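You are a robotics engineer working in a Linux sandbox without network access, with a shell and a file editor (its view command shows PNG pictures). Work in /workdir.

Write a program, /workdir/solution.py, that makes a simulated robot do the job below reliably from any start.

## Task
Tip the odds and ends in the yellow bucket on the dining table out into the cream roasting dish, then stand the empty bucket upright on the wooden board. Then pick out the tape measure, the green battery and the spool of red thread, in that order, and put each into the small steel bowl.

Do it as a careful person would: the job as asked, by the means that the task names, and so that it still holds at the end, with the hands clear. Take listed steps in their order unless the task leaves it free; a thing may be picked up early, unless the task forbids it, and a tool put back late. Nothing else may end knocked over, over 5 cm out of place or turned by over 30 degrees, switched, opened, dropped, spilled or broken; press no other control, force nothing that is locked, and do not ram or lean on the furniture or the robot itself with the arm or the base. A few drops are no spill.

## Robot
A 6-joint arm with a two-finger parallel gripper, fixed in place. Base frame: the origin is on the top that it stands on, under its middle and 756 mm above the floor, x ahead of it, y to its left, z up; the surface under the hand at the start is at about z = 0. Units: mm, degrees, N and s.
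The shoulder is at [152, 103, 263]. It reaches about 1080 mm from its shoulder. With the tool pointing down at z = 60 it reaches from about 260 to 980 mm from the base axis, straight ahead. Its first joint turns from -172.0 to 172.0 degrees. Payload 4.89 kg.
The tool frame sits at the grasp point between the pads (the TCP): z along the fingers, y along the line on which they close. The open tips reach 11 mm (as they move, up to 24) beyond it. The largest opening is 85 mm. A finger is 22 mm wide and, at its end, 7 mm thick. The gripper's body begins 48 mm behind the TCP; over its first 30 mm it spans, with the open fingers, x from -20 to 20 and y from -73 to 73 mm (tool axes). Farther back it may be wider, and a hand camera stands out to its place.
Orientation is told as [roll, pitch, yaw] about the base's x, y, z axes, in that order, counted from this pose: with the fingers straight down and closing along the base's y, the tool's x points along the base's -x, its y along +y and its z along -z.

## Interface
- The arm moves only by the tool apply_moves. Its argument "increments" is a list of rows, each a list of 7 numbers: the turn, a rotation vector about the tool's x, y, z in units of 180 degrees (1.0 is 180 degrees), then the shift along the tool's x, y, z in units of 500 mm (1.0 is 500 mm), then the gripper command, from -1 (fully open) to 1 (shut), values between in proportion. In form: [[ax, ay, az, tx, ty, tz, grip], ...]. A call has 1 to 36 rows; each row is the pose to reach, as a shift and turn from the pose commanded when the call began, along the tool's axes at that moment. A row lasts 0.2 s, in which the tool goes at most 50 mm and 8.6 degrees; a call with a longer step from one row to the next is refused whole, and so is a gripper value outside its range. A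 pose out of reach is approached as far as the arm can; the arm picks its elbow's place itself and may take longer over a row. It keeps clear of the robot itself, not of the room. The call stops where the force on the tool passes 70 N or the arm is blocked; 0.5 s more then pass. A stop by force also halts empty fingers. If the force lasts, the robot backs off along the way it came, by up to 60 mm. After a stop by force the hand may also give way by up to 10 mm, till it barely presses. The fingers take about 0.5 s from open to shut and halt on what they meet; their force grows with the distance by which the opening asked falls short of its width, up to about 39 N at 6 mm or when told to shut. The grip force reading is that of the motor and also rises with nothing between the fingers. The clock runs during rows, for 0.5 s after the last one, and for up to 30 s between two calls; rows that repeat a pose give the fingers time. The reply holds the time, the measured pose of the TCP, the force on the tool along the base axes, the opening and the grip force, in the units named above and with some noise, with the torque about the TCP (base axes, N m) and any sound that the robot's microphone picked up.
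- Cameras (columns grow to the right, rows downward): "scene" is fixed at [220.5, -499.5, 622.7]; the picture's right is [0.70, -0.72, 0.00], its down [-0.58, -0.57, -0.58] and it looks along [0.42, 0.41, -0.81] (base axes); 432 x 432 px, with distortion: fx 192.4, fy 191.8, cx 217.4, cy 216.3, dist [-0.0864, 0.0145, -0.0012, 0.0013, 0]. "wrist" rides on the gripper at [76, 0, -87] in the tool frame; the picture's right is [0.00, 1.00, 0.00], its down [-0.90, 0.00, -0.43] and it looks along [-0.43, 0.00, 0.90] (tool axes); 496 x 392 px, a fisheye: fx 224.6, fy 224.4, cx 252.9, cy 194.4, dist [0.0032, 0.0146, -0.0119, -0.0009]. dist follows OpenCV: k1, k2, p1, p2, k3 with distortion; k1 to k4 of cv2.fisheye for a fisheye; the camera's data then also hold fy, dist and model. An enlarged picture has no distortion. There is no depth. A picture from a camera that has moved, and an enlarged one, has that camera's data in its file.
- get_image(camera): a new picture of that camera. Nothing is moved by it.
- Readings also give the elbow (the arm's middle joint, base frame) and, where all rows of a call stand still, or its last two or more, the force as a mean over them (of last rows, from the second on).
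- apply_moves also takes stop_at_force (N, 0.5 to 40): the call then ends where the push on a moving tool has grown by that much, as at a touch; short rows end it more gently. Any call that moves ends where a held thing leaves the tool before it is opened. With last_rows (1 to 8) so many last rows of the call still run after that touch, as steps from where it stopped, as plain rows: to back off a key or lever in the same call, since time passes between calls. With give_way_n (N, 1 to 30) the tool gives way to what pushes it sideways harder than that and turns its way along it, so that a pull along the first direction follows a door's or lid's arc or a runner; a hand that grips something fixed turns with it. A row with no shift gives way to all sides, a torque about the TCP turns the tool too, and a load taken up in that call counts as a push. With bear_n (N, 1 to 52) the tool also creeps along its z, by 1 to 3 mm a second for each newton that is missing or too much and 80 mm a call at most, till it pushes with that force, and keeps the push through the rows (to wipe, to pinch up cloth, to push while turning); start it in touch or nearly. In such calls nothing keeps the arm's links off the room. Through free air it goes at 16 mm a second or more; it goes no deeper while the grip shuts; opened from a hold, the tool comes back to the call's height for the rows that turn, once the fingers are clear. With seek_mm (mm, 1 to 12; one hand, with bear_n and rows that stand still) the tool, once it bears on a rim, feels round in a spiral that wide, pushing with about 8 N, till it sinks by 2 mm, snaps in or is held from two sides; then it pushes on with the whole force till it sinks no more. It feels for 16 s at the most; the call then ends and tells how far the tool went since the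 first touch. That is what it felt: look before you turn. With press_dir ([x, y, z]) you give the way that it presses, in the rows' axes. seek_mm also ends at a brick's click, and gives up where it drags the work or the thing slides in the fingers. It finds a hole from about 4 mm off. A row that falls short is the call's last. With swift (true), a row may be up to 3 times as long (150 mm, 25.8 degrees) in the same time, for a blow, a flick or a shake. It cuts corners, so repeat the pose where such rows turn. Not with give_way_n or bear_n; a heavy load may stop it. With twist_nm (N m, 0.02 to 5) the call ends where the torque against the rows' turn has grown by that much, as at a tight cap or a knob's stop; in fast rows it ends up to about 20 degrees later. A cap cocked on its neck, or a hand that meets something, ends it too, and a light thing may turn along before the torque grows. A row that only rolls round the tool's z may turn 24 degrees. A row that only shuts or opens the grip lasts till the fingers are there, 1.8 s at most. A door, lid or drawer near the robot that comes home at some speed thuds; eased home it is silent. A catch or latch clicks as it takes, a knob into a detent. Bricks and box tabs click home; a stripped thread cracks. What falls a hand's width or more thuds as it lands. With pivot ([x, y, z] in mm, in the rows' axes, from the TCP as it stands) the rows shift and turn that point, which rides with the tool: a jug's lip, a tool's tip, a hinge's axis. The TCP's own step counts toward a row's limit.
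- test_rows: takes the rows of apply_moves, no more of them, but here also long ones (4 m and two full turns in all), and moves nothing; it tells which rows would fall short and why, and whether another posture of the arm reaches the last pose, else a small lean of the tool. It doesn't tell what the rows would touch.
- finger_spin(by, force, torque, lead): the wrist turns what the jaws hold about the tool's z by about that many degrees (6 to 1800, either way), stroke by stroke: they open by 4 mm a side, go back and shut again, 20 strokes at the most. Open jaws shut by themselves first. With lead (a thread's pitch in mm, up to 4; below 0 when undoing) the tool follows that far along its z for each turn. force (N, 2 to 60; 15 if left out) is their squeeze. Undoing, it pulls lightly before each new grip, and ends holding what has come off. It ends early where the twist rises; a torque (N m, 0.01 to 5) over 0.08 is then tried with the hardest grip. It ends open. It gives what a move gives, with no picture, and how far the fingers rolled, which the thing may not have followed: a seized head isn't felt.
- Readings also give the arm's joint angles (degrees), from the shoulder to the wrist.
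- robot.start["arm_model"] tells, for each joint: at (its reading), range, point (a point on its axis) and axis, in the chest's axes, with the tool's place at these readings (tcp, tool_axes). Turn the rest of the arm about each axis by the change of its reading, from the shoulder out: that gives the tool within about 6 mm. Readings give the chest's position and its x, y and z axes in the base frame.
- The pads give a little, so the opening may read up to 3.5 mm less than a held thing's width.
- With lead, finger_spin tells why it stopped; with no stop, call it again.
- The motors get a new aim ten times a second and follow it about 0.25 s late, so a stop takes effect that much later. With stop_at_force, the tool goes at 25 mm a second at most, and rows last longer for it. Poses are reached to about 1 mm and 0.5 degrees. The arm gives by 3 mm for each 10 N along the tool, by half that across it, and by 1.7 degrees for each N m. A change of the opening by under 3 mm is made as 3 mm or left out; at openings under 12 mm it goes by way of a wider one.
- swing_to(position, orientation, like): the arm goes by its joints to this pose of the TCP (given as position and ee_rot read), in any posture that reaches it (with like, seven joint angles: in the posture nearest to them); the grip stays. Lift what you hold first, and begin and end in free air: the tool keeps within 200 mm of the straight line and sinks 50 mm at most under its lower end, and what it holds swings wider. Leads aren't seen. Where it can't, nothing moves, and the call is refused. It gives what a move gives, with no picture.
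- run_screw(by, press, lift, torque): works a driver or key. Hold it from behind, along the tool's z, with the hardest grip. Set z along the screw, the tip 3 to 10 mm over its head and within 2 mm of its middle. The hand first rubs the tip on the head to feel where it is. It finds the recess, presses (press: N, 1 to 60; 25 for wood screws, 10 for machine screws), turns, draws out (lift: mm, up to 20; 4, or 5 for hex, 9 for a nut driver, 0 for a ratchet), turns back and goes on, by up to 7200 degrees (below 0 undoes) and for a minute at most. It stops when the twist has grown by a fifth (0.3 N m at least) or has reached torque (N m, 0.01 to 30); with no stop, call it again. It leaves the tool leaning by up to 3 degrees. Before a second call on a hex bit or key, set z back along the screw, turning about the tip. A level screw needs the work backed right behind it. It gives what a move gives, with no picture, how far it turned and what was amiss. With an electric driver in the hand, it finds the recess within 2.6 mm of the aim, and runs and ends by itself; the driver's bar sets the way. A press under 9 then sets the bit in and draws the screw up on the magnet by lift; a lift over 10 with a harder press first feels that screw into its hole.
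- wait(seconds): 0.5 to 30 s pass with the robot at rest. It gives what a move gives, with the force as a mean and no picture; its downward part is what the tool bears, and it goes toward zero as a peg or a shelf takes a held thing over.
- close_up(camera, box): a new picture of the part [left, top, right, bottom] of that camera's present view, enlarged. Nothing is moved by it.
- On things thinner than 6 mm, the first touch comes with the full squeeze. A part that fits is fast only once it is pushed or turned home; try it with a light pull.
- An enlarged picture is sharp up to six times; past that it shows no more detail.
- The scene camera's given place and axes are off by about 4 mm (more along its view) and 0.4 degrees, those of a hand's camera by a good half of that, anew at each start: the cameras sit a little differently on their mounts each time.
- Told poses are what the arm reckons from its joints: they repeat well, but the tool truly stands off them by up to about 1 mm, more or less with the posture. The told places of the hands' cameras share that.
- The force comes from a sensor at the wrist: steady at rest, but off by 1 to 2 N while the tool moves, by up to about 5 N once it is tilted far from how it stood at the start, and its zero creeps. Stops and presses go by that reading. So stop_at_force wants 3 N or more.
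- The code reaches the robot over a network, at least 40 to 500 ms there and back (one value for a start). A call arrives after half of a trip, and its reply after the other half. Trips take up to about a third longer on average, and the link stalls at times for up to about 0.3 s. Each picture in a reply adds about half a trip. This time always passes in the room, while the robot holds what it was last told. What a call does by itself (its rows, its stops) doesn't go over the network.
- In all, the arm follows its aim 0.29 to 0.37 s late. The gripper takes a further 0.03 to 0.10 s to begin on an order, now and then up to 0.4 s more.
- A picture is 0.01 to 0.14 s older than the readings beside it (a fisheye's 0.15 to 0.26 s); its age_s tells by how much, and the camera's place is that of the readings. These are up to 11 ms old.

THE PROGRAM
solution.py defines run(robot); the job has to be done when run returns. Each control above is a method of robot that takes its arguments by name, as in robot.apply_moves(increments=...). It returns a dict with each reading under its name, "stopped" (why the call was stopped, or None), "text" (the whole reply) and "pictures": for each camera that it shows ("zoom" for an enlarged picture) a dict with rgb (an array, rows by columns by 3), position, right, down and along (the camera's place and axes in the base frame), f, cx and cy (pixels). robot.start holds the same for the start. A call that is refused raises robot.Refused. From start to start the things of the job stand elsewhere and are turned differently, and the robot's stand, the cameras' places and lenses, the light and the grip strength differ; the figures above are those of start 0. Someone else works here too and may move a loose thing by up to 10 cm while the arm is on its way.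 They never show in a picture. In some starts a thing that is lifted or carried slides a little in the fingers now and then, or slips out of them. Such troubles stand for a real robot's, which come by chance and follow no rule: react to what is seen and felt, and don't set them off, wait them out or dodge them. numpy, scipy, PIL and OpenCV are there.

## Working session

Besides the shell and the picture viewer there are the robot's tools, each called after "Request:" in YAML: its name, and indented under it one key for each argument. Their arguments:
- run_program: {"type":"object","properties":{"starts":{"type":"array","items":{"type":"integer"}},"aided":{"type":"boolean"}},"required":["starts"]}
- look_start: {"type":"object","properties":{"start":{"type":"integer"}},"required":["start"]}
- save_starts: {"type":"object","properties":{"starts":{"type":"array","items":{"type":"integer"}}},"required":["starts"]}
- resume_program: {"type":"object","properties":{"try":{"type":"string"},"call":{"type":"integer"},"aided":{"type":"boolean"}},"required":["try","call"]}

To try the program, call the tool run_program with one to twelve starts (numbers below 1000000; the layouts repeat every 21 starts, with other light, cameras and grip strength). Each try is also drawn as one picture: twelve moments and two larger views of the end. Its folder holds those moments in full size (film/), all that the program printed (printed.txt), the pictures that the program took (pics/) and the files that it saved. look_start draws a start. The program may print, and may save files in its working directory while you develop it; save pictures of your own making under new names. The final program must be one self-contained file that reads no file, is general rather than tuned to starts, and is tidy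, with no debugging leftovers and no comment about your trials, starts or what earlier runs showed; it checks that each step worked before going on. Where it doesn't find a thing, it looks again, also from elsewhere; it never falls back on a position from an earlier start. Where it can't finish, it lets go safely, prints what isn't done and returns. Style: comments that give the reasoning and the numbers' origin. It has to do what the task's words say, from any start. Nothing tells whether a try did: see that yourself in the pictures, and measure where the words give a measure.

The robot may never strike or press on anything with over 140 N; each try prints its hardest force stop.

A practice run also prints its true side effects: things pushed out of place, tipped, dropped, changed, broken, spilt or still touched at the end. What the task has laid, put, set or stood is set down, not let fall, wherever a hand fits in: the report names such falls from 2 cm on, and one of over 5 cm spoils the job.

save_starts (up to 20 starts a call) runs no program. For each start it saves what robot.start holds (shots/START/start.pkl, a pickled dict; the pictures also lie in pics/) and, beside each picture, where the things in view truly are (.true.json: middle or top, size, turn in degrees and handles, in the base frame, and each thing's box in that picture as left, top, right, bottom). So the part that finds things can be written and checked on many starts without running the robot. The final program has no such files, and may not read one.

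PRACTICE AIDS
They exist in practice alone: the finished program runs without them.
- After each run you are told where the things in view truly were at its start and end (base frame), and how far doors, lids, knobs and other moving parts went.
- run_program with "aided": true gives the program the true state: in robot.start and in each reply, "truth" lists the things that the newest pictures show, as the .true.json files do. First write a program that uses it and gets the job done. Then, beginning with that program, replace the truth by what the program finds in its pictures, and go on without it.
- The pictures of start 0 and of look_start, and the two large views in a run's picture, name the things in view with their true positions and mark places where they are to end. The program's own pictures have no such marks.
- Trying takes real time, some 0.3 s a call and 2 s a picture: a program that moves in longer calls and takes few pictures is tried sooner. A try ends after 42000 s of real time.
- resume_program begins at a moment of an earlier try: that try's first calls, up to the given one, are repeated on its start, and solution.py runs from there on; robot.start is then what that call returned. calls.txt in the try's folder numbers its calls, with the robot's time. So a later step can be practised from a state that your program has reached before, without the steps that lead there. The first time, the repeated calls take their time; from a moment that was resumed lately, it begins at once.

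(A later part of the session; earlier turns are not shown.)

```bash
cd /workdir && cat dev/src/30_plan.py dev/src/35_grasp.py
```

```text
# ---------------------------------------------------------------- planning the free moves

WANTED_ROOM = 30.0                              # covers the errors of the pictures and the models


def shortfall(room):
    """How badly a path cuts into the wanted room, beyond what its two ends dictate."""
    steps = np.arange(len(room))
    due = np.minimum(room[0] + 4.0 * steps, room[-1] + 4.0 * steps[::-1])
    return float(np.max(np.minimum(due - 3.0, WANTED_ROOM) - room).clip(0))


def plan_transit(world, start, goal, load=None):
    """Tool poses from start to goal: straight if that is free, else in a raised arc.

    `load` holds points of a carried thing, in the tool frame. Returns None if all are blocked.
    """
    count = 8 + int(max(np.linalg.norm(goal.p - start.p) / 25, angle_between(start, goal) / 5))
    paths = [line(start, goal, count)]
    ends = to_posture(*stack([start, goal]))
    count += int(np.degrees(np.abs(ends[1] - ends[0])[[0, 3, 5]].max()) / 5)
    for lift in (0, 50, 100, 170, 250, 350):
        rise = int(lift / 20)
        share = np.r_[np.zeros(rise), np.linspace(0, 1, count), np.ones(rise)]
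        posture = ends[0] + share[:, None] * (ends[1] - ends[0])
        up = np.minimum(np.arange(len(share)), np.arange(len(share))[::-1]).clip(0, rise)
        top = ends[:, 2].min() + lift
        posture[:, 2] += np.maximum(top - posture[:, 2], 0) * up / max(rise, 1)
        posture[:, 2] = posture[:, 2].clip(None, FULL_STRETCH - 60)
        posture[1:-1, 1] = np.minimum(posture[1:-1, 1],
                                      np.sqrt(FULL_STRETCH ** 2 - posture[1:-1, 2] ** 2) - 1)
        paths.append([Pose(*x) for x in zip(*from_posture(posture))])
    best, best_cost = None, 22.0
    for path in paths:
        room = world.path_room(path)
        room[0] = max(room[0], room[1] - 20)    # the arm is there already, whatever the model says
        if load is not None:
            p, R = stack(path)
            room = np.minimum(room, world.distance(p[:, None] + load @ R.transpose(0, 2, 1)).min(1))
        cost = shortfall(room) if room.min() > -100 else 1e3
        if cost < best_cost:
            best, best_cost = path, cost
        if cost == 0:
            break
    return best


def camera_pose(target, course, pitch, distance, spin=0.0):
    """The tool pose that aims the hand camera at target from this distance.

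    The view is `pitch` degrees off the vertical towards `course`; spin turns the tool about it.
    The target shows 8 degrees above the picture's middle, well away from the fingers.
    """
    view = turn(np.cross(heading(course), UP), pitch)
    R = view @ turn(UP, course + spin) @ FINGERS_DOWN @ turn([0, 1, 0], CAMERA_PITCH - 8)
    return Pose(np.asarray(target, float) + distance * view[:, 2] - R @ CAMERA_PLACE, R)


def plan_look(world, now, target, distance, wish=(0, 0, 0), avoid=(), load=None):
    """The reachable viewpoint on target that is nearest to the wished course, pitch and swing.

    Viewpoints close to those in `avoid` (camera places) are passed over.
    """
    outward = bearing(target - SHOULDER)
    wanted = turn(np.cross(heading(wish[0]), UP), wish[1])[:, 2]
    views = [(0.0, outward)] + [(pitch, outward + c) for pitch in (12, 24, 36, 48)
                                for c in range(-180, 180, 30)]
    poses, costs = [], []
    for pitch, course in views:
        off = np.degrees(np.arccos(min(1.0, wanted @ turn(np.cross(heading(course), UP), pitch)[:, 2])))
        for swing in (0, -45, 45, -90, 90):
            for scale in (1.0, 1.3):
                poses.append(camera_pose(target, course, pitch, distance * scale,
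                                         outward + swing - course))
                costs.append(off + 0.12 * abs(swing - wish[2]) + 40 * (scale - 1))
    p, R = stack(poses)
    room = np.where(can_take(p, R, 2), world.arm_room(p, R), -1e3)
    costs = np.array(costs) + 2.0 * np.maximum(WANTED_ROOM - room, 0)
    for place in avoid:
        costs += 100 * (np.linalg.norm(p + R @ CAMERA_PLACE - place, axis=1) < 0.4 * distance)
    for k in np.argsort(costs)[:12]:
        path = plan_transit(world, now, poses[k], load) if room[k] > 12 else None
        if path:
            return path
    return None


# ---------------------------------------------------------------- planning with the bucket

# The fingers straddle the wall, leaning as it does, with the rim deep between them. Upright,
# the full bucket (7.5 N, 138 mm from the wall) would pry a weak grip open. Its weight acts some
# 155 mm below the fingers, so carrying it at a slant halves that lever.
RIM_DEPTH, WALL_LEAN, SLANT = 44.0, 6.5, 25.0
PLAY, SAG = 7.0, 3.0                            # degrees that it may rock in them, and usually hangs
CARRY_ROOM = 90.0                               # under the carried bucket: 30 over dish and bowl
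FULL_TILT, LEAST_TILT = 124, 112                # things slide out by 102 degrees, plus the play

# Where on the rim, the tool in the bucket's frame, and the bucket's skin at both ends of the play.
Hold = namedtuple("Hold", "angle grip skin")


def rocked(angle, grip, by):
    """The bucket turned about the fingers, so that its far side rises by this many degrees."""
    R = turn(np.cross(UP, heading(angle)), by)
    return Pose(grip.p - R @ grip.p, R)


def rim_hold(angle, side):
    """The hold at this angle from the spout; side (1 or -1) says where the camera is."""
    out = heading(angle)
    lean = turn(np.cross(UP, out), WALL_LEAN)
    y, z = side * lean @ out, -lean @ UP
    grip = Pose(out * (BUCKET_RIM - 1) + UP * BUCKET_HEIGHT + RIM_DEPTH * z, np.c_[np.cross(y, z), y, z])
    return Hold(angle, grip, np.vstack([rocked(angle, grip, by).apply(BUCKET_SKIN)
                                        for by in (-PLAY, PLAY)]))


def tool_poses(hold, buckets):
    return [bucket.then(hold.grip) for bucket in buckets]


def at_height(hold, bucket, lowest=CARRY_ROOM):
    """The pose moved up or down till the bucket's lowest point, play included, is this high."""
    return bucket.shifted(UP * (lowest - bucket.apply(hold.skin)[:, 2].min()))


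def lifting_path(hold, bucket, slant):
    """Bucket poses that slant it while the table still bears its far edge, and then lift it."""
    edge = -BUCKET_FOOT * heading(hold.angle)
    turns = [turn(np.cross(UP, edge), angle) for angle in np.linspace(0, slant, 4)]
    path = [bucket.then(Pose(edge - R @ edge, R)) for R in turns]
    return path + line(path[-1], at_height(hold, path[-1]), 4)[1:]


def dish_run(dish, course):
    """Distance from the dish's middle to its inner wall along this course."""
    along = np.abs(dish.R.T @ heading(course))[:2]
    return float(np.min((np.array(DISH_HALF) - 10) / np.maximum(along, 1e-6)))


def tipping_path(world, hold, course, ahead, tilts):
    """Bucket poses that tip it towards `course`, over the side opposite the fingers.

    It starts with its lip `ahead` mm past the dish's middle, where the hand camera sees the dish.
    From 70 degrees on (the wall is level at 84) the lip stays over the dish, well back from
    the middle to give the things room to roll, and as low as the dish's rim allows.
    """
    forward = heading(course)
    lip = heading(hold.angle + 180) * BUCKET_RIM
    lip[2] = BUCKET_HEIGHT
    facing = turn(UP, course - hold.angle - 180)
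    back = -0.5 * dish_run(world.dish, course)
    path = []
    for tilt in tilts:
        R = turn(np.cross(UP, forward), tilt) @ facing
        along = np.interp(tilt, (SLANT, 72), (ahead, back))
        lowest = np.interp(tilt, (50, 85), (CARRY_ROOM, DISH_HEIGHT + 12))
        path.append(at_height(hold, Pose(world.dish.p + along * forward - R @ lip, R), lowest))
    return path


Tipping = namedtuple("Tipping", "cost course ahead limit")


def plan_tipping(world, hold):
    """The ways to tip the bucket with this hold, best first."""
    tilts = np.r_[np.linspace(SLANT, 100, 9), 106:FULL_TILT + 1:3]
    options = []
    for course in world.dish.yaw + np.arange(0, 360, 15):
        for ahead in (400, 320, 240, 160):
            path = tipping_path(world, hold, course, ahead, tilts)
            # The lip is meant to come close to the dish; the arm must keep off it all the same.
            room = np.minimum(world.path_room(tool_poses(hold, path), ("bucket",)),
                              world.bucket_room(path, hold, ("dish", "bowl")))
            good = int(np.argmax(np.r_[room, -1] < 12))
            if good == 0 or tilts[good - 1] < LEAST_TILT:
                continue
            limit = tilts[good - 1]
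            # Along the dish the things have most room, and don't run into a corner.
            askew = 90 - abs(wrap(2 * (course - world.dish.yaw))) / 2
            cost = (0.2 * askew + 1.5 * max(118 - limit, 0) + 0.3 * (FULL_TILT - limit)
                    + max(40 - room[:good].min(), 0) + 0.1 * (400 - ahead))
            options.append(Tipping(cost, course, ahead, limit))
    return sorted(options)


def plan_carry(world, hold, start, goal):
    """Bucket poses from start to goal, as low as is free; None if there is no way."""
    sixth = to_posture(*stack(tool_poses(hold, (start, goal))))
    # The bucket's turn is what the first and sixth joints do together, so it may be the long way.
    rough = np.degrees((sixth[1, 0] - sixth[0, 0]) - (sixth[1, 5] - sixth[0, 5]))
    spin = rough + wrap(goal.yaw - start.yaw - rough)
    count = 4 + int(max(apart(start, goal) / 20, abs(spin) / 5))
    share = np.linspace(0, 1, count)
    unturned = line(start, Pose(goal.p, turn(UP, -spin) @ goal.R), count)
    across = np.cross(UP, goal.p - start.p) / max(apart(start, goal), 1.0)
    best, best_cost = None, 40.0
    for height in (0, 70, 210):
        for bow in (0, 70, -70, 150, -150):
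            path = [Pose(x.p + bow * np.sin(np.pi * s) * across + height * UP, turn(UP, s * spin) @ x.R)
                    for s, x in zip(share, unturned)]
            if height:
                path = line(start, path[0], 8)[:-1] + path + line(path[-1], goal, 8)[1:]
            room = np.minimum(world.path_room(tool_poses(hold, path), ("bucket",)),
                              world.bucket_room(path, hold))
            cost = 2 * shortfall(room) + 0.08 * height + 0.02 * abs(bow)
            if room.min() > 0 and cost < best_cost:
                best, best_cost = path, cost
            if best_cost == 0:
                return best
    return best


def upright(bucket, height):
    return standing(*bucket.p[:2], bucket.yaw, height)


def plan_approach(world, hold, start):
    """The best way to tip that can be got to from start, and the carry there; or None."""
    for way in plan_tipping(world, hold)[:12]:
        path = plan_carry(world, hold, start, tipping_path(world, hold, way.course, way.ahead, [SLANT])[0])
        if path:
            return way, path
    return None


def plan_hold(world, now, to_tip):
    """A hold on the standing bucket that the arm can take, and the way to just above it.

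    The places are bare wall, between the spout and the handle's pivots. The folded handle
    then hangs under the lip, and swings away from the things as they leave.
    """
    for angles in ((35, -35), (60, -60)):
        options = []
        for hold in (rim_hold(a, side) for a in angles for side in (1, -1)):
            tool = world.bucket.then(hold.grip)
            above = tool.shifted(-100 * tool.R[:, 2])
            lift = lifting_path(hold, world.bucket, SLANT * to_tip)
            if (world.path_room([above] + tool_poses(hold, lift), ("bucket",)).min() < 15
                    or world.bucket_room(lift[3:], hold, ("table", "board", "dish", "bowl")).min() < 5):
                continue
            cost = 0.05 * abs(joints_of(to_posture(*stack([tool])))[0, 5])
            if to_tip:
                approach = plan_approach(world, hold, lift[-1])
                if approach is None:
                    continue
                cost += approach[0].cost
            path = plan_transit(world, now, above)
            if path:
                options.append((cost, hold, path))
        if options:
            return min(options, key=lambda o: o[0])[1:]
    raise Unfinished("no hold on the bucket's rim is within reach")


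def plan_standing(world, hold, start, spot):
    """The way to over `spot` on the board, by way of a pose from which the hand camera sees it.

    Returns the path to that viewpoint and the bucket's pose over the spot, or None.
    """
    options = []
    for yaw in range(0, 360, 20):
        over = at_height(hold, standing(*spot[:2], yaw))
        down = tool_poses(hold, line(over, upright(over, BOARD_HEIGHT), 3))
        room = world.path_room(down, ("bucket",))
        if room.min() < 20 or not can_take(*stack(down), 6).all():
            continue
        for aside in (170, 90, 0):
            view = over.shifted(-aside * over.R @ heading(hold.angle))
            options.append((apart(start, view) / 10 + abs(wrap(yaw - start.yaw)) / 8
                            + (170 - aside) / 4, view, over))
    for _, view, over in sorted(options, key=lambda o: o[0]):
        path = plan_carry(world, hold, start, view)
        if path and plan_carry(world, hold, view, over):
            return path, over
    return None


# ---------------------------------------------------------------- planning with the small things

MARGINS = (8, 6, 4, 3, 2)                       # sideways; places are known to 2 or 3 mm
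HOVER = 85.0                                    # this far back, the tips are over any rim


class Ground:
    """A map of heights in 1 mm cells round a place, widened by each of the margins."""

    def __init__(self, world, middle, things):
        self.corner = middle[:2] - 130
        cells = np.dstack(np.meshgrid(*[c + np.arange(260.0) for c in self.corner], 0, indexing="ij"))
        height = np.max([world.heights(cells)] + [t.shape.heights(pose, cells) for t, pose in things], 0)
        self.widened = {m: cv2.dilate(height, cv2.getStructuringElement(cv2.MORPH_ELLIPSE, (2 * m + 1,) * 2))
                        for m in MARGINS + (0,)}
        self.crowding = ndimage.gaussian_filter(height, 20)

    def cells(self, points):
        index = np.rint(points[..., :2] - self.corner).astype(int).clip(0, 259)
        return index[..., 0], index[..., 1]

    def headroom(self, points, margin):
        """By how much each set of points could be lowered."""
        return (points[..., 2] - self.widened[margin][self.cells(points)]).min(-1)


@lru_cache(maxsize=None)
def hand_skin(gap):
    """Points on fingers and palm at a whole-numbered gap, closest together at the tips."""
    return np.vstack([box_skin(low, high, 4 if high[2] > 0 else 12) for low, high in finger_boxes(gap)])


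def attitudes(yaws, leans, courses):
    """Fingers-down attitudes, as (lean, R); the courses of the leans count from each yaw."""
    return [(lean, turn(np.cross(heading(yaw + course), UP), lean) @ turn(UP, yaw) @ FINGERS_DOWN)
            for lean in leans for yaw in yaws for course in (courses if lean else [0])]


def arm_costs(world, places, turns):
    """What speaks against the arm's posture for each place and attitude, and back from there."""
    places, turns = np.broadcast_arrays(np.asarray(places)[..., None], turns)
    R = np.concatenate([turns, turns])
    p = np.concatenate([places[..., 0], places[..., 0] - HOVER * turns[:, :, 2]])
    room = np.where(can_take(p, R, 1), world.arm_room(p, R, ("dish", "bowl", "board"), False), -1)
    costs = np.where(room > 3, np.maximum(20 - room, 0) ** 2 / 15, np.inf)
    return (costs + 0.02 * np.abs(np.degrees(to_posture(p, R)[:, 5]))).reshape(2, -1).max(0)


def bowl_attitudes(world):
    """The attitudes in which the hand can get into the bowl, as (cost, R), best first.

    A far bowl is only in reach with the fingers leaning outwards, and the arm is then low
    over the bucket. So it is tried at the near side of the bowl, where it is a little higher.
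    """
    outward = bearing(world.bowl.p - SHOULDER)
    leans = [(0, 0)] + [(lean, course) for lean in (10, 18, 26, 34, 42)
                        for course in (0, -20, 20, -45, 45, -90, 90, 180)]
    turns = np.array([turn(np.cross(heading(outward + course), UP), lean) @ turn(UP, outward + yaw)
                      @ FINGERS_DOWN for lean, course in leans for yaw in range(0, 360, 30)])
    own = np.repeat([0.15 * lean for lean, _ in leans], 12)
    costs = own + np.mean([arm_costs(world, world.bowl.p + 50 * UP - near * heading(outward), turns)
                           .clip(0, 60) for near in (0, 25)], axis=0)
    return [(costs[k], turns[k]) for k in np.argsort(costs)[:70] if costs[k] < 60]


def plan_bucket_spot(world):
    """The place on the board where the bucket is least in the arm's way to the bowl.

    The foot is 206 across and the board 240 by 300, so all of these keep it on the board.
    """
    def cost(offset):
        trial = copy.copy(world)
        trial.bucket = standing(*world.board.apply(offset)[:2], 0, BOARD_HEIGHT)
        return min((c for c, _ in bowl_attitudes(trial)), default=60) + 0.1 * np.abs(offset) @ [2, 1, 0]

    return np.array(min(((x, y, 0) for x in (0, -9, 9) for y in (0, -28, 28)), key=cost), float)


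def level_yaw(pose):
    """The course of whichever of the thing's z and y lies flatter: the pinches are square to it."""
    return bearing(pose.R[:, 2] if abs(pose.R[2, 2]) < 0.7 else pose.R[:, 1])


# `held` is the thing's pose in the tool frame once the fingers have turned it square.
Grasp = namedtuple("Grasp", "cost tool opening width held")


def seat_fingers(ground, skin, middle, R, pinch, least):
    """The best (cost, tool, opening) for this attitude, or None where the fingers don't fit.

    `skin` is the thing's surface about the pinch's middle, along the tool's axes.
    """
    beyond = np.array([9, 7, 5.5, 4, 2.5])      # how far the shut tips reach past the middle
    width, slide, options = pinch.width, min(pinch.slide, 0.72 * skin[:, 0].max()), []
    for shift in (s for s in (0, -4, 4, -8, 8, -13, 13, -17, 17) if abs(s) <= slide):
        sides = skin[np.abs(skin[:, 0] - shift) < 14, 1]
        for margin in (m for m in MARGINS if m >= least):
            opening = min(round(np.ptp(sides)) + 2 * max(margin, 4), 85)
            places = middle + np.c_[np.full(5, shift), np.full(5, (sides.min() + sides.max()) / 2),
                                    beyond - tip_reach(width)] @ R.T
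            hand = np.vstack([hand_skin(opening), hand_skin(round(width))]) @ R.T
            free = ground.headroom(places[:, None] + hand, margin) > 1.2
            if free.any() and opening - np.ptp(sides) > 2 * least:
                k, spare = free.argmax(), min(margin, (opening - np.ptp(sides)) / 2)
                cost = 0.5 * abs(shift) + 40 / spare + 0.5 * (beyond[0] - beyond[k]) + 6 * (k == 4)
                options.append((cost, Pose(places[k], R), opening))
                break
    return min(options, key=lambda o: o[0], default=None)


def plan_grasps(world, ground, thing, pose, least):
    """The best few grasps that leave the fingers `least` mm to all sides, best first."""
    leans, turns = zip(*attitudes(level_yaw(pose) + np.arange(0, 360, 10), (0, 8, 16, 26, 36),
                                  (0, 90, 180, 270)))
    axes = np.array([pose.R @ pinch.axis for pinch in thing.pinches])
    askew = (np.degrees(np.arccos(np.abs(np.array(turns)[:, :, 1] @ axes.T).clip(0, 1)))
             / [pinch.leeway for pinch in thing.pinches])
    costs = (np.where(askew.min(1) < 1, 10 * askew.min(1), np.inf) + 0.2 * np.array(leans)
             + arm_costs(world, pose.p + 12 * UP, turns))
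    skin = pose.apply(np.vstack([thing.shape.skin(400)[0], thing.shape.corners]))
    grasps = []
    for k in np.argsort(costs)[:np.isfinite(costs).sum()]:
        if len(grasps) >= 10 and costs[k] > min(g.cost for g in grasps) + 5:
            break
        pinch, R = thing.pinches[askew[k].argmin()], turns[k]
        middle, axis = pose.apply(pinch.middle), axes[askew[k].argmin()]
        seat = seat_fingers(ground, (skin - middle) @ R, middle, R, pinch, least)
        if seat:
            cost, tool, opening = seat
            square = Rotation.from_rotvec(np.cross(axis, R[:, 1]) * np.sign(axis @ R[:, 1])).as_matrix()
            held = Pose(tool.local(middle) * [1, 0, 1], R.T @ square @ pose.R)
            grasps.append(Grasp(costs[k] + cost, tool, opening, pinch.width,
                                held.shifted(-held.R @ pinch.middle)))
    return sorted(grasps, key=lambda g: g.cost)[:6]


def plan_drag(world, ground, thing, pose):
    """How to get a hemmed-in thing into the open with the shut fingers pressed on its top.

    Returns the tool's pose at the touch and the stroke, or None.
    """
    strokes = [45 * heading(level_yaw(pose) + a) for a in range(0, 360, 30)]
    # A lying round thing follows the fingers along its axis; across it, it rolls off under them.
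    rolls = thing is not TAPE and abs(pose.R[2, 2]) < 0.7
    stroke = min(strokes, key=lambda s: ground.crowding[ground.cells(pose.p + s)]
                 + 0.2 * rolls * np.linalg.norm(np.cross(s, pose.R[:, 2])))
    leans, turns = zip(*attitudes(level_yaw(pose) + np.arange(0, 360, 45), (0, 12, 24), (0, 90, 180, 270)))
    costs = 0.3 * np.array(leans) + arm_costs(world, pose.p + 30 * UP, turns)
    top = np.r_[pose.p[:2], thing.shape.heights(pose, pose.p)]
    options = []
    for k in np.flatnonzero(np.isfinite(costs)):
        hand = hand_skin(0) @ turns[k].T
        # A leaning hand touches with the edge of its tips, so that edge goes on the thing's top.
        edge = hand[hand[:, 2] < hand[:, 2].min() + 0.5].mean(0)
        for aside in (0, 5, 10):
            place = top + aside * stroke / 45 - edge
            sweep = place + np.linspace(0, 1, 5)[:, None, None] * stroke + hand
            margin = next((m for m in MARGINS if ground.headroom(sweep, m).min() > 2), None)
            if margin:
                options.append((costs[k] + 40 / margin + 0.3 * aside, Pose(place, turns[k])))
    return (min(options, key=lambda o: o[0])[1], stroke) if options else None


def plan_release(world, ground, thing, grasp):
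    """(cost, tool pose) that brings the held thing lowest into the bowl, or None.

    The fingers must have room there to open by 4 mm each and to be drawn out.
    """
    spots = world.bowl.p + np.vstack([np.zeros(3), ring(8, 0, 6), ring(18, 0, 12), ring(28, 0, 16),
                                      ring(38, 0, 20)])
    spots = spots[np.linalg.norm(spots - world.bowl.p, axis=1) < BOWL_RIM - thing.shape.radius - 5]
    body = grasp.held.apply(np.vstack([thing.shape.skin(200)[0], thing.shape.corners])) - grasp.held.p
    hand = hand_skin(round(min(grasp.width + 8, 85))) - grasp.held.p
    places, turns, costs = [], [], []
    for _, R in bowl_attitudes(world):
        touch = -ground.headroom(spots[:, None] + body @ R.T, 0)
        height = np.maximum(touch, 1 - ground.headroom(spots[:, None] + hand @ R.T, 3))
        # Low is good, and better still where the thing itself touches down and has no way to fall.
        cost = height + 0.7 * (height - touch) + 0.15 * np.degrees(np.arccos(-R[2, 2].clip(-1, 1)))
        for k in np.argsort(cost)[:16]:
            places.append(spots[k] + height[k] * UP - R @ grasp.held.p)
            turns.append(R)
            costs.append(cost[k])
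    costs = np.array(costs) + arm_costs(world, places, turns) if costs else np.array([np.inf])
    k = costs.argmin()
    return (costs[k], Pose(places[k], turns[k])) if np.isfinite(costs[k]) else None
```

```bash
cd /workdir && cat dev/src/40_motion.py dev/src/50_picture.py dev/src/60_find.py dev/src/65_small.py
```

```text
# ---------------------------------------------------------------- moving

class Stopped(Exception):
    """A move ended early: the arm met something, or what it held has left the fingers."""


class Blocked(Stopped):
    """The fingers didn't get round the thing."""


class Arm:
    """The robot's controls in terms of poses."""

    def __init__(self, robot):
        self.robot, self.reply = robot, robot.start
        self.opening = MAX_GAP                  # as last asked of the fingers
        self.trail = []                         # the poses passed since they last shut
        self.mount = np.zeros(6)                # the hand camera's error, as far as it is known
        self.lens = Picture(robot.start["pictures"]["wrist"], self.pose, self.gap)

    @property
    def pose(self):
        R = Rotation.from_euler("xyz", self.reply["ee_rot"], degrees=True).as_matrix()
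        return Pose(np.array(self.reply["position"], float), R @ FINGERS_DOWN)

    @property
    def gap(self):
        return float(self.reply["finger_gap"])

    @property
    def holds_something(self):
        return self.opening == 0 and self.gap > 3

    def rows(self, poses):
        """Rows are counted from the measured pose, which cancels the arm's sag under a load."""
        here, grip = self.pose, float(np.clip(1 - 2 * self.opening / MAX_GAP, -1, 1))
        return [np.r_[Rotation.from_matrix(here.R.T @ x.R).as_rotvec() / np.pi,
                      here.local(x.p) / 500, grip].tolist() for x in poses]

    def send(self, poses, **options):
        self.reply = self.robot.apply_moves(increments=self.rows(poses), **options)
        here = self.pose
        reached = np.argmin([np.linalg.norm(x.p - here.p) + 5 * angle_between(x, here) for x in poses])
        self.trail += poses[:reached + 1]
        return self.reply["stopped"]

    def check(self, poses):
        """Rows that fall short may send the arm into another posture, blind to the room."""
        verdict = self.robot.test_rows(increments=self.rows(poses))["text"]
        if "would fall short" in verdict:
            raise Stopped(verdict)

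    def follow(self, path, pace=1.0):
        """Goes along the poses at up to pace times 200 mm and 35 degrees a second."""
        path = [self.pose, *path]
        lengths = [max(np.linalg.norm(b.p - a.p) / 40, angle_between(a, b) / 7) / pace + 1e-6
                   for a, b in zip(path, path[1:])]
        marks = np.r_[0, np.cumsum(lengths)]
        # 22 full rows keep a call under half a turn; each call eases in and out and then rests
        # for two rows, so that the arm has caught up before a reading or a picture is taken.
        cuts = np.linspace(0, marks[-1], int(marks[-1] / 22) + 2)
        for begin, end in zip(cuts, cuts[1:]):
            count = int(end - begin) + 4
            speed = np.minimum(np.minimum(np.arange(1, count + 1), np.arange(count, 0, -1)) / 3, 1)
            places = np.interp(begin + (end - begin) * np.cumsum(speed) / speed.sum(), marks,
                               np.arange(len(path))).clip(0, len(path) - 1.000001)
            rows = [blend(path[int(x)], path[int(x) + 1], x % 1) for x in places]
            self.check(rows)
            if self.send(rows + rows[-1:] * 2):
                raise Stopped(self.reply["stopped"])

    def feel(self, goal, force, step=5.0):
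        """Goes straight to goal, `step` mm a row; True if a touch of this force ended it early."""
        start = self.pose
        count = int(max(np.linalg.norm(goal.p - start.p) / step, angle_between(start, goal) / 2)) + 2
        rows = line(start, goal, count)[1:]
        for k in range(0, len(rows), 34):
            part = rows[k:k + 34]
            self.check(part)
            if self.send(part + part[-1:], stop_at_force=force):
                return True
        return False

    def set_fingers(self, opening):
        self.opening, self.trail = min(opening, MAX_GAP), []
        self.send([self.pose] * 3)

    def shift(self, by, pace=0.6):
        self.follow([self.pose.shifted(by)], pace)

    def withdraw(self, distance):
        """Backs out along the fingers."""
        self.shift(-distance * self.pose.R[:, 2])

    def developed(self, data):
        picture = Picture(data, self.pose, self.gap)
        picture.remount(self.mount)
        return picture

    def picture(self):
        return self.developed(self.robot.get_image(camera="wrist")["pictures"]["wrist"])

    def close_up(self, middle, radius):
        """An enlarged picture of the ball of this radius round `middle`."""
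        point = self.lens.tool.apply(self.pose.local(middle))
        (u, v), (height, width) = self.lens.project(point), self.lens.rgb.shape[:2]
        half = min(self.lens.focal[0] * radius / np.linalg.norm(point - self.lens.place), 150)
        u, v = np.clip(u, half, width - half), np.clip(v, half, height - half)
        box = [int(x) for x in (u - half, v - half, u + half, v + half)]
        return self.developed(self.robot.close_up(camera="wrist", box=box)["pictures"]["zoom"])


# ---------------------------------------------------------------- pictures

class Picture:
    """A picture from the hand camera, with its lens model and its colour maps."""

    def __init__(self, data, tool, gap):
        self.rgb, self.tool = np.asarray(data["rgb"]), tool
        self.place = np.array(data["position"], float)
        self.axes = np.array([data["right"], data["down"], data["along"]], float)
        self.focal = np.array([data["f"], data.get("fy", data["f"])], float)
        self.centre = np.array([data["cx"], data["cy"]]) - 0.5     # counted from the first pixel's middle
        self.fisheye = np.array(data["dist"], float) if data.get("model") == "fisheye" else None
        self.maps = colour_maps(self.rgb)
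        hidden = np.any([self.cover(tool.apply(part)) for part in hand_parts(gap)], axis=0)
        if self.fisheye is not None:            # its picture circle ends 62 degrees off the axis
            rows, columns = np.indices(hidden.shape)
            hidden |= np.hypot(columns - self.centre[0], rows - self.centre[1]) > 1.08 * self.focal[0]
        self.hide(hidden, self.maps)

    def remount(self, error):
        """Corrects the camera's place and axes by a turn and a shift along the tool's axes."""
        self.place = self.place + self.tool.R @ error[3:]
        self.axes = Rotation.from_rotvec(self.tool.R @ error[:3]).apply(self.axes)

    def project(self, points):
        """Pixels of points; those behind the camera land far outside the picture."""
        local = (np.asarray(points) - self.place) @ self.axes.T
        across = np.maximum(np.hypot(local[..., 0], local[..., 1]), 1e-9)
        angle = np.arctan2(across, local[..., 2])
        if self.fisheye is None:
            spread = np.tan(np.minimum(angle, 1.5))
        else:
            bend = np.polyval(np.r_[self.fisheye[::-1], 1], np.minimum(angle, 1.2) ** 2)
            spread = angle * bend
        return self.centre + self.focal * local[..., :2] * (spread / across)[..., None]

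    def rays(self, pixels):
        """Unit directions in the base frame through these pixels."""
        offset = (np.asarray(pixels, float) - self.centre) / self.focal
        spread = np.maximum(np.linalg.norm(offset, axis=-1, keepdims=True), 1e-9)
        angle = np.arctan(spread)
        for _ in range(0 if self.fisheye is None else 5):
            angle = spread / np.polyval(np.r_[self.fisheye[::-1], 1], np.minimum(angle, 1.2) ** 2)
        return np.concatenate([offset / spread * np.sin(angle), np.cos(angle)], -1) @ self.axes

    def cover(self, points):
        """Mask of the pixels that the convex body round these points takes up."""
        mask = np.zeros(self.rgb.shape[:2], np.uint8)
        outline = cv2.convexHull((self.project(points) * 8).astype(np.int32))
        return cv2.fillConvexPoly(mask, outline, 1, shift=3) > 0

    def sample(self, colour, points):
        """The colour map's values where the points show; NaN where that can't be told."""
        pixels = self.project(points)
        return ndimage.map_coordinates(self.maps[colour], [pixels[..., 1], pixels[..., 0]],
                                       order=1, cval=np.nan)

    def hide(self, mask, colours):
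        for colour in colours:
            self.maps[colour][mask] = np.nan


def colour_maps(rgb):
    """For each colour, how much each pixel has of it, from 0 to 1.

    Channel ratios don't change with the brightness. The ramps run from the ratios of the
    red-brown table or the cream dish to those of the thing, and are wide so that an edge
    still shows as a step under a colour cast.
    """
    r, g, b = (cv2.GaussianBlur(rgb.astype(np.float32), (0, 0), 0.7) + 6).transpose(2, 0, 1)
    maps = {"yellow": ramp(g / r, 0.45, 0.62) * ramp(b / g, 0.75, 0.4),
            "cream": ramp(b / r, 0.4, 0.7) * ramp(g, 90, 180),
            "wood": ramp(g / r, 0.55, 0.75) * ramp(b / g, 0.92, 0.75) * ramp(g, 60, 120),
            "steel": ramp(g / r, 0.6, 0.85) * ramp(b / g, 0.55, 0.7),
            "teal": ramp(g / r, 0.7, 0.95) * ramp(r, 170, 120),
            "blue": ramp(b / g, 1.0, 1.15) * ramp(b / r, 0.85, 1.0) * ramp(b, 22, 38),
            "green": ramp(g / r, 0.98, 1.12) * ramp(g / b, 0.95, 1.05) * ramp(g, 25, 40),
            "red": ramp(b * r / g ** 2, 1.45, 2.0) * ramp(g / r, 0.62, 0.5) * ramp(r, 40, 70),
            "grey": ramp(b / r, 0.35, 0.5),
            "shade": g + b}
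    # The clip or the label in the middle of the tape measure's disc is taken as part of it.
    for patch in cv2.findContours(np.uint8(maps["blue"] > 0.7), cv2.RETR_EXTERNAL,
                                  cv2.CHAIN_APPROX_SIMPLE)[0]:
        cv2.fillConvexPoly(maps["blue"], cv2.convexHull(patch), 1.0)
    dark = ramp(g, 105, 75) * ramp(r - b, 60, 40) * (1 - maps["green"]) * (1 - maps["red"])
    # Near black may be the case's shaded side or the mirror of the bowl's inside, so it says little.
    maps["case"] = np.maximum(dark * (0.45 + 0.55 * ramp(r, 20, 36)), maps["blue"])
    # Where one small thing shows, another may lie behind it.
    shows = np.any([maps[colour] > 0.5 for colour in ("case", "green", "red")], axis=0)
    rollers = (maps["green"] > 0.5) | (maps["red"] > 0.5)
    for colour, mask in (("case", rollers), ("blue", rollers), ("green", shows), ("red", shows)):
        maps[colour][mask & (maps[colour] <= 0.5)] = np.nan
    return maps


# ---------------------------------------------------------------- finding things

# `match` is the share of the visible outline that lies on an edge, `seen` the visible share.
Fit = namedtuple("Fit", "pose match seen")
# How freely a fit may turn about (degrees) and shift along (mm) the base's x, y and z.
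ON_TABLE = (0, 0, 20, 50, 50, 0)
ROUND_ON_TABLE = (0, 0, 0, 50, 50, 0)
LEANING = (15, 15, 0, 50, 50, 40)


def find_edges(picture, colour, shape, pose, reach):
    """Outline points, their normals, and the distance and height of the colour's best step."""
    points, normals = shape.outline(pose.local(picture.place))
    points, normals = pose.apply(points), normals @ pose.R.T
    pixel = np.linalg.norm(points - picture.place, axis=1) / picture.focal[0]
    step = np.maximum(reach / 10, 0.6 * pixel)[:, None]
    offsets = step * np.arange(-13, 14)
    across = points[:, None] + offsets[..., None] * normals[:, None]
    values, shade = picture.sample(colour, across), picture.sample("shade", across)
    drop = sum(values[:, k:k + 21] - values[:, 6 - k:27 - k] for k in range(3)) / 3
    visible = ~np.isnan(drop[:, 8:13]).any(1)
    # Of two like steps the nearer one is taken.
    drop = np.nan_to_num(drop) * (1 - 0.003 * np.arange(-10, 11) ** 2)
    distance = offsets[np.arange(len(drop)), drop.argmax(1) + 3]
    # The colour tells which edge it is; the plain shade, which doesn't saturate, just where.
    between = (offsets[:, 1:] + offsets[:, :-1]) / 2
    for _ in range(2):
        near = np.exp(-0.5 * ((between - distance[:, None]) / np.maximum(1.5 * pixel[:, None], step)) ** 2)
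        weights = near * (np.nan_to_num(np.diff(shade)) ** 2 + 1)
        distance = (weights * between).sum(1) / weights.sum(1)
    return points[visible], normals[visible], distance[visible], drop.max(1)[visible], pixel[visible]


def robust_solve(slopes, distance, height, scale):
    """Least squares that plays down weak and stray edges; the unknowns are of the order of 1."""
    unknowns = np.zeros(slopes.shape[1])
    for _ in range(4):
        misfit = (distance - slopes @ unknowns) / scale
        weights = ramp(height, 0.08, 0.4) / (1 + misfit ** 2) ** 2 / (3 * scale)
        unknowns = np.linalg.solve(slopes.T @ (weights[:, None] * slopes) + np.eye(len(unknowns)),
                                   slopes.T @ (weights * distance))
    return unknowns


def nudged(pose, move):
    return Pose(pose.p + move[3:], Rotation.from_rotvec(move[:3]).as_matrix() @ pose.R)


def fit_outline(pictures, colour, shape, pose, freedom, reaches):
    """Moves the pose till the shape's outline lies on the colour's edges in all the pictures."""
    spread = np.array(freedom, float) * np.repeat([np.pi / 180, 1], 3)
    for reach in reaches:
        found = [find_edges(p, colour, shape, pose, reach) for p in pictures]
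        points, normals, distance, height, pixel = (np.concatenate(x) for x in zip(*found))
        slopes = np.c_[np.cross(points - pose.p, normals), normals] * spread
        move = robust_solve(slopes, distance, height, np.maximum(reach / 3, pixel))
        pose = nudged(pose, move * spread)
    hits = ramp(height, 0.08, 0.25) * ramp(np.abs(distance - slopes @ move) - pixel, 2.5, 0.5)
    return Fit(pose, hits.sum() / max(len(hits), 12), len(hits) / (72 * len(pictures)))


def mount_error(pictures, things):
    """How the camera truly sits on the hand: a turn and a shift along the tool's axes.

    The error turns with the hand while the things stay put, so pictures from different sides
    tell the two apart. `things` holds pairs of a large thing and its pose.
    """
    mount = np.repeat([np.radians(0.3), 3.0], 3)    # the size of error that the maker states
    slopes, rest = [], []
    for k, (thing, pose) in enumerate(things):
        for picture in pictures:
            points, normals, *edges = find_edges(picture, thing.colour, thing.shape, pose, 10)
            own = np.zeros((len(points), len(things), 4))
            # Each thing may lie a little otherwise, and blur may widen it by a pixel or so.
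            own[:, k] = np.c_[np.cross(points - pose.p, normals)[:, 2] * 0.1, normals[:, :2] * 20,
                              edges[2] * 0.5]
            camera = np.c_[np.cross(points - picture.place, normals) @ picture.tool.R,
                           normals @ picture.tool.R]
            slopes.append(np.c_[-camera * mount, own.reshape(-1, 4 * len(things))])
            rest.append(np.array(edges))
    distance, height, pixel = np.hstack(rest)
    return robust_solve(np.vstack(slopes), distance, height, np.maximum(pixel, 2))[:6] * mount


def likely_places(pictures, thing, middle, extent, floor=0.0):
    """Poses at which the thing's top stands out, in the pictures laid over its plane."""
    cell = 6.0
    x, y = np.meshgrid(*[np.arange(-extent, extent, cell) + m for m in middle[:2]])
    plane = pooled(pictures, thing.colour, np.dstack([x, y, np.full(x.shape, floor + thing.top)]))
    span = np.arange(-36, 37) * cell
    patch = np.dstack(np.meshgrid(span, span) + (np.zeros((73, 73)),))
    yaws = range(0, 180, 10) if thing.half[0] != thing.half[1] else [0]
    scores = []
    for yaw in yaws:
        edge = box_distance(standing(0, 0, yaw).local(patch), *thing.half, thing.corner)
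        inside, outside = (edge < 0) * (1 + 2.0 * (edge > -20)), (edge > 3) & (edge < 25)
        kernel = inside / inside.sum() - outside / outside.sum()
        scores.append(cv2.filter2D(plane, -1, kernel))
    best, turned = np.max(scores, axis=0), np.argmax(scores, axis=0)
    peaks = np.argwhere((best == ndimage.maximum_filter(best, 11)) & (best > 0.08))
    peaks = sorted(map(tuple, peaks), key=lambda k: -best[k])[:4]
    return [standing(x[k], y[k], yaws[turned[k]], floor) for k in peaks]


def find_large(pictures, thing, middle, extent, floor=0.0, guesses=()):
    """The fit of a large thing that stands within `extent` of middle, or None.

    The right thing has three quarters of its outline on an edge; glints and others under half.
    """
    freedom = ON_TABLE if thing.half[0] != thing.half[1] else ROUND_ON_TABLE
    fits = [fit_outline(pictures, thing.colour, thing.shape, pose, freedom, (25, 15, 8, 5))
            for pose in likely_places(pictures, thing, middle, extent + 220, floor) + list(guesses)]
    return max((f for f in fits if f.match > 0.6 and f.seen * len(pictures) > 0.3
                and np.hypot(*(f.pose.p - middle)[:2]) < extent),
               key=lambda f: f.match + 0.2 * f.seen, default=None)


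def pooled(pictures, colour, points):
    """The mean of a colour over the pictures that show each point; near 0 where none does."""
    values = np.array([p.sample(colour, points) for p in pictures])
    return (np.nansum(values, axis=0) + 0.03) / (np.sum(~np.isnan(values), axis=0) + 0.1)


def find_candles(pictures, middle, extent):
    """Where a white rod, from 150 to 245 mm up, stands over a brass foot that is 84 across."""
    x, y = np.meshgrid(*[np.arange(-extent, extent, 7.0) + m for m in middle[:2]])
    rod = np.mean([pooled(pictures, "cream", np.dstack([x, y, np.full(x.shape, z)]))
                   for z in np.linspace(150, 245, 5)], axis=0)
    brass = pooled(pictures, "yellow", np.dstack([x, y, np.full(x.shape, 10.0)]))
    foot = ndimage.uniform_filter(brass, 9) - ndimage.uniform_filter(brass, 21)
    score = ndimage.gaussian_filter(ramp(rod, 0.45, 0.75) * foot, 1.0)
    peaks = (score == ndimage.maximum_filter(score, 15)) & (score > 0.12)
    return list(zip(x[peaks], y[peaks]))


def turned_to_handle(pictures, bucket):
    """The bucket's pose, turned about its axis till the handle lies on the white bar."""
    poses = [bucket.then(standing(0, 0, yaw)) for yaw in range(0, 360, 3)]
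    bar = HANDLE_GRIP + np.array([[-5, y, 2] for y in range(-36, 37, 6)])

    def whiteness(out):
        return pooled(pictures, "cream", np.array([x.apply(bar - [out, 0, 0]) for x in poses])).mean(1)

    return poses[np.argmax(np.maximum(whiteness(0), whiteness(4)) - whiteness(20))]


def bucket_contents(picture, bucket):
    """How many square mm of the bucket's floor are covered; even in shade it has no grey in it."""
    x, y = np.meshgrid(*[np.arange(-96.0, 97, 2)] * 2)
    values = picture.sample("grey", bucket.apply(np.dstack([x, y, np.full(x.shape, 15.0)])))
    return 4 * np.sum((values > 0.5) & (np.hypot(x, y) < 98))


def likeness(pictures, thing, p, R):
    """How well the thing's paint lies on its colours, for each of the poses (p, R).

    Gives three solid angles: that which lands on the right colour less that which lands on
    others (greatest where the thing just fills its patch), that which can be told, and all.
    """
    sums = np.zeros((3, len(p)))
    for colour, points, normals in thing.paint:
        places = p[:, None] + points @ R.transpose(0, 2, 1)
        for picture in pictures:
            view = (picture.place - p)[:, None] @ R - points
            angle = np.sum(normals * view, -1).clip(0) / np.sum(view * view, -1) ** 1.5
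            if thing.flange:
                share = (np.copysign(thing.flange[0], view[..., 2]) - points[:, 2]) / view[..., 2]
                passing = points[:, :2] + share[..., None] * view[..., :2]
                angle *= np.linalg.norm(passing, axis=-1) > thing.flange[1]
            values = np.full(angle.shape, np.nan)
            values[angle > 0] = picture.sample(colour, places[angle > 0])
            sums += np.nansum([angle * (2 * values - 1), angle * ~np.isnan(values), angle], axis=2)
    return sums


def settle(pictures, thing, pose, spread, floor=None):
    """Seeks the best pose near this one by drawing poses and closing in on the best of them.

    `spread` is the first draw's, in degrees about and mm along the base's axes. No part of
    the thing may be more than 5 mm (the error of the camera's place) below the floor.
    """
    draws = np.random.default_rng(0)
    middle, scatter = np.zeros(6), np.diag(np.array(spread) * np.repeat([np.pi / 180, 1], 3))
    for _ in range(12):
        moves = middle + draws.standard_normal((80, 6)) @ scatter
        R = Rotation.from_rotvec(moves[:, :3]).as_matrix() @ pose.R
        if floor is not None:
            height = pose.p[2] + moves[:, 5] + (R[:, 2] @ thing.shape.corners.T).min(1) - floor
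            moves[:, 5] += height.clip(-5, thing.perch) - height
        best = moves[np.argsort(-likeness(pictures, thing, pose.p + moves[:, 3:], R)[0])[:14]]
        # The scatter is taken about the old middle, so that it stays wide while that still moves.
        spans, ways = np.linalg.eigh((best - middle).T @ (best - middle) / len(best))
        middle, scatter = best.mean(0), (ways * np.sqrt(spans.clip(0))).T
    return nudged(pose, middle)


def marked_spots(pictures, thing, middle, extent, height=25.0):
    """Places within `extent` of middle where the thing's own colour shows, the clearest first.

    `height` is where that colour is taken to be: a lying thing has it some 25 mm up.
    """
    spots = []
    for picture in pictures:
        marked = (np.nan_to_num(picture.maps[thing.mark]) > 0.5).astype(np.uint8)
        _, _, stats, centres = cv2.connectedComponentsWithStats(marked)
        for pixels, ray in zip(stats[1:, cv2.CC_STAT_AREA], picture.rays(centres[1:])):
            length = (height - picture.place[2]) / min(ray[2], -0.1)
            spot, area = picture.place + length * ray, pixels * (length / picture.focal[0]) ** 2
            if np.hypot(*(spot - middle)[:2]) < extent and 40 < area < 5000:
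                spots.append(spot)
    # Sightings from several views outvote a single one.
    spots.sort(key=lambda s: -sum(np.nansum(p.sample(thing.mark, s + ring(9, 0, 8))) for p in pictures))
    return [s for k, s in enumerate(spots) if all(np.linalg.norm(s - t) > 25 for t in spots[:k])]


def judge(pictures, thing, pose):
    """The fit at this pose. A patch of the colour that reaches well beyond it is something else."""
    gain, told, whole = likeness(pictures, thing, *stack([pose]))[:, 0] + 1e-9
    around = []
    for picture in pictures:
        points, normals = thing.shape.outline(pose.local(picture.place))
        around += [picture.sample(thing.mark, pose.apply(points + out * normals)) for out in (7, 20)]
    return Fit(pose, 0.5 + 0.5 * gain / told - 1.5 * np.nan_to_num(around).mean(), told / whole)


def fit_small(pictures, thing, spot, floor):
    """The thing's pose near spot: flat on the floor, unless a free pose is clearly better."""
    def gains(poses):
        return likeness(pictures, thing, *stack(poses))[0]

    offsets = np.array([[x, y, 0] for x in range(-18, 19, 9) for y in range(-18, 19, 9)])
    flat = []
    for rest in thing.rests:
        height = floor - (thing.shape.corners @ rest[2]).min()
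        yaws = range(0, 360, 30) if thing is TAPE else (-30, 0, 30)
        seeds = [Pose(np.r_[spot[:2], height] + by, turn(UP, yaw) @ rest)
                 for yaw in yaws for by in offsets]
        flat.append(settle(pictures, thing, seeds[gains(seeds).argmax()], (0, 0, 15, 6, 6, 0)))
    free = []
    for k in np.argsort(-gains(flat))[:3]:
        lifted = [flat[k].shifted(UP * z) for z in np.arange(0, thing.perch, 12)]
        free.append(settle(pictures, thing, lifted[gains(lifted).argmax()], (20, 20, 20, 6, 6, 10), floor))
    pose = (flat + free)[np.argmax(np.r_[gains(flat), 0.92 * gains(free)])]
    # Nothing here is under 14 mm thick, so a thing that seems half that high is on the floor.
    height = pose.apply(thing.shape.corners)[:, 2].min() - floor
    return judge(pictures, thing, pose)._replace(pose=pose.shifted(-UP * height * (height < 7)))


def find_small(pictures, thing, world, middle, extent):
    """The best fit of a small thing within `extent` of middle, however poor; None without a trace."""
    spots = [s for s in marked_spots(pictures, thing, middle, extent) if world.may_lie_at(s)]
    fits = [fit_small(pictures, thing, s, world.floor_at(s)) for s in spots[:3]]
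    return max(fits, key=lambda f: (2 * f.match - 1) * f.seen, default=None)


def find_all_small(pictures, world, middle, extent):
    """The fits of the small things there, by name. Each may hide a part of a smaller one."""
    fits = {}
    for thing in (TAPE, SPOOL, BATTERY):
        fit = find_small(pictures, thing, world, middle, extent)
        if fit and fit.match > 0.55:
            fits[thing.name] = fit
            for picture in pictures:
                covered = picture.cover(fit.pose.apply(1.05 * thing.shape.corners))
                for mark in (SPOOL.mark, BATTERY.mark):
                    picture.hide(covered & ~(picture.maps[mark] > 0.5), [mark])
    return fits


def convincing(fit):
    """The right thing matches to 0.8 or more, short of glints; a chance patch to about 0.5."""
    return fit is not None and fit.match > 0.65 and fit.seen > 0.25
```

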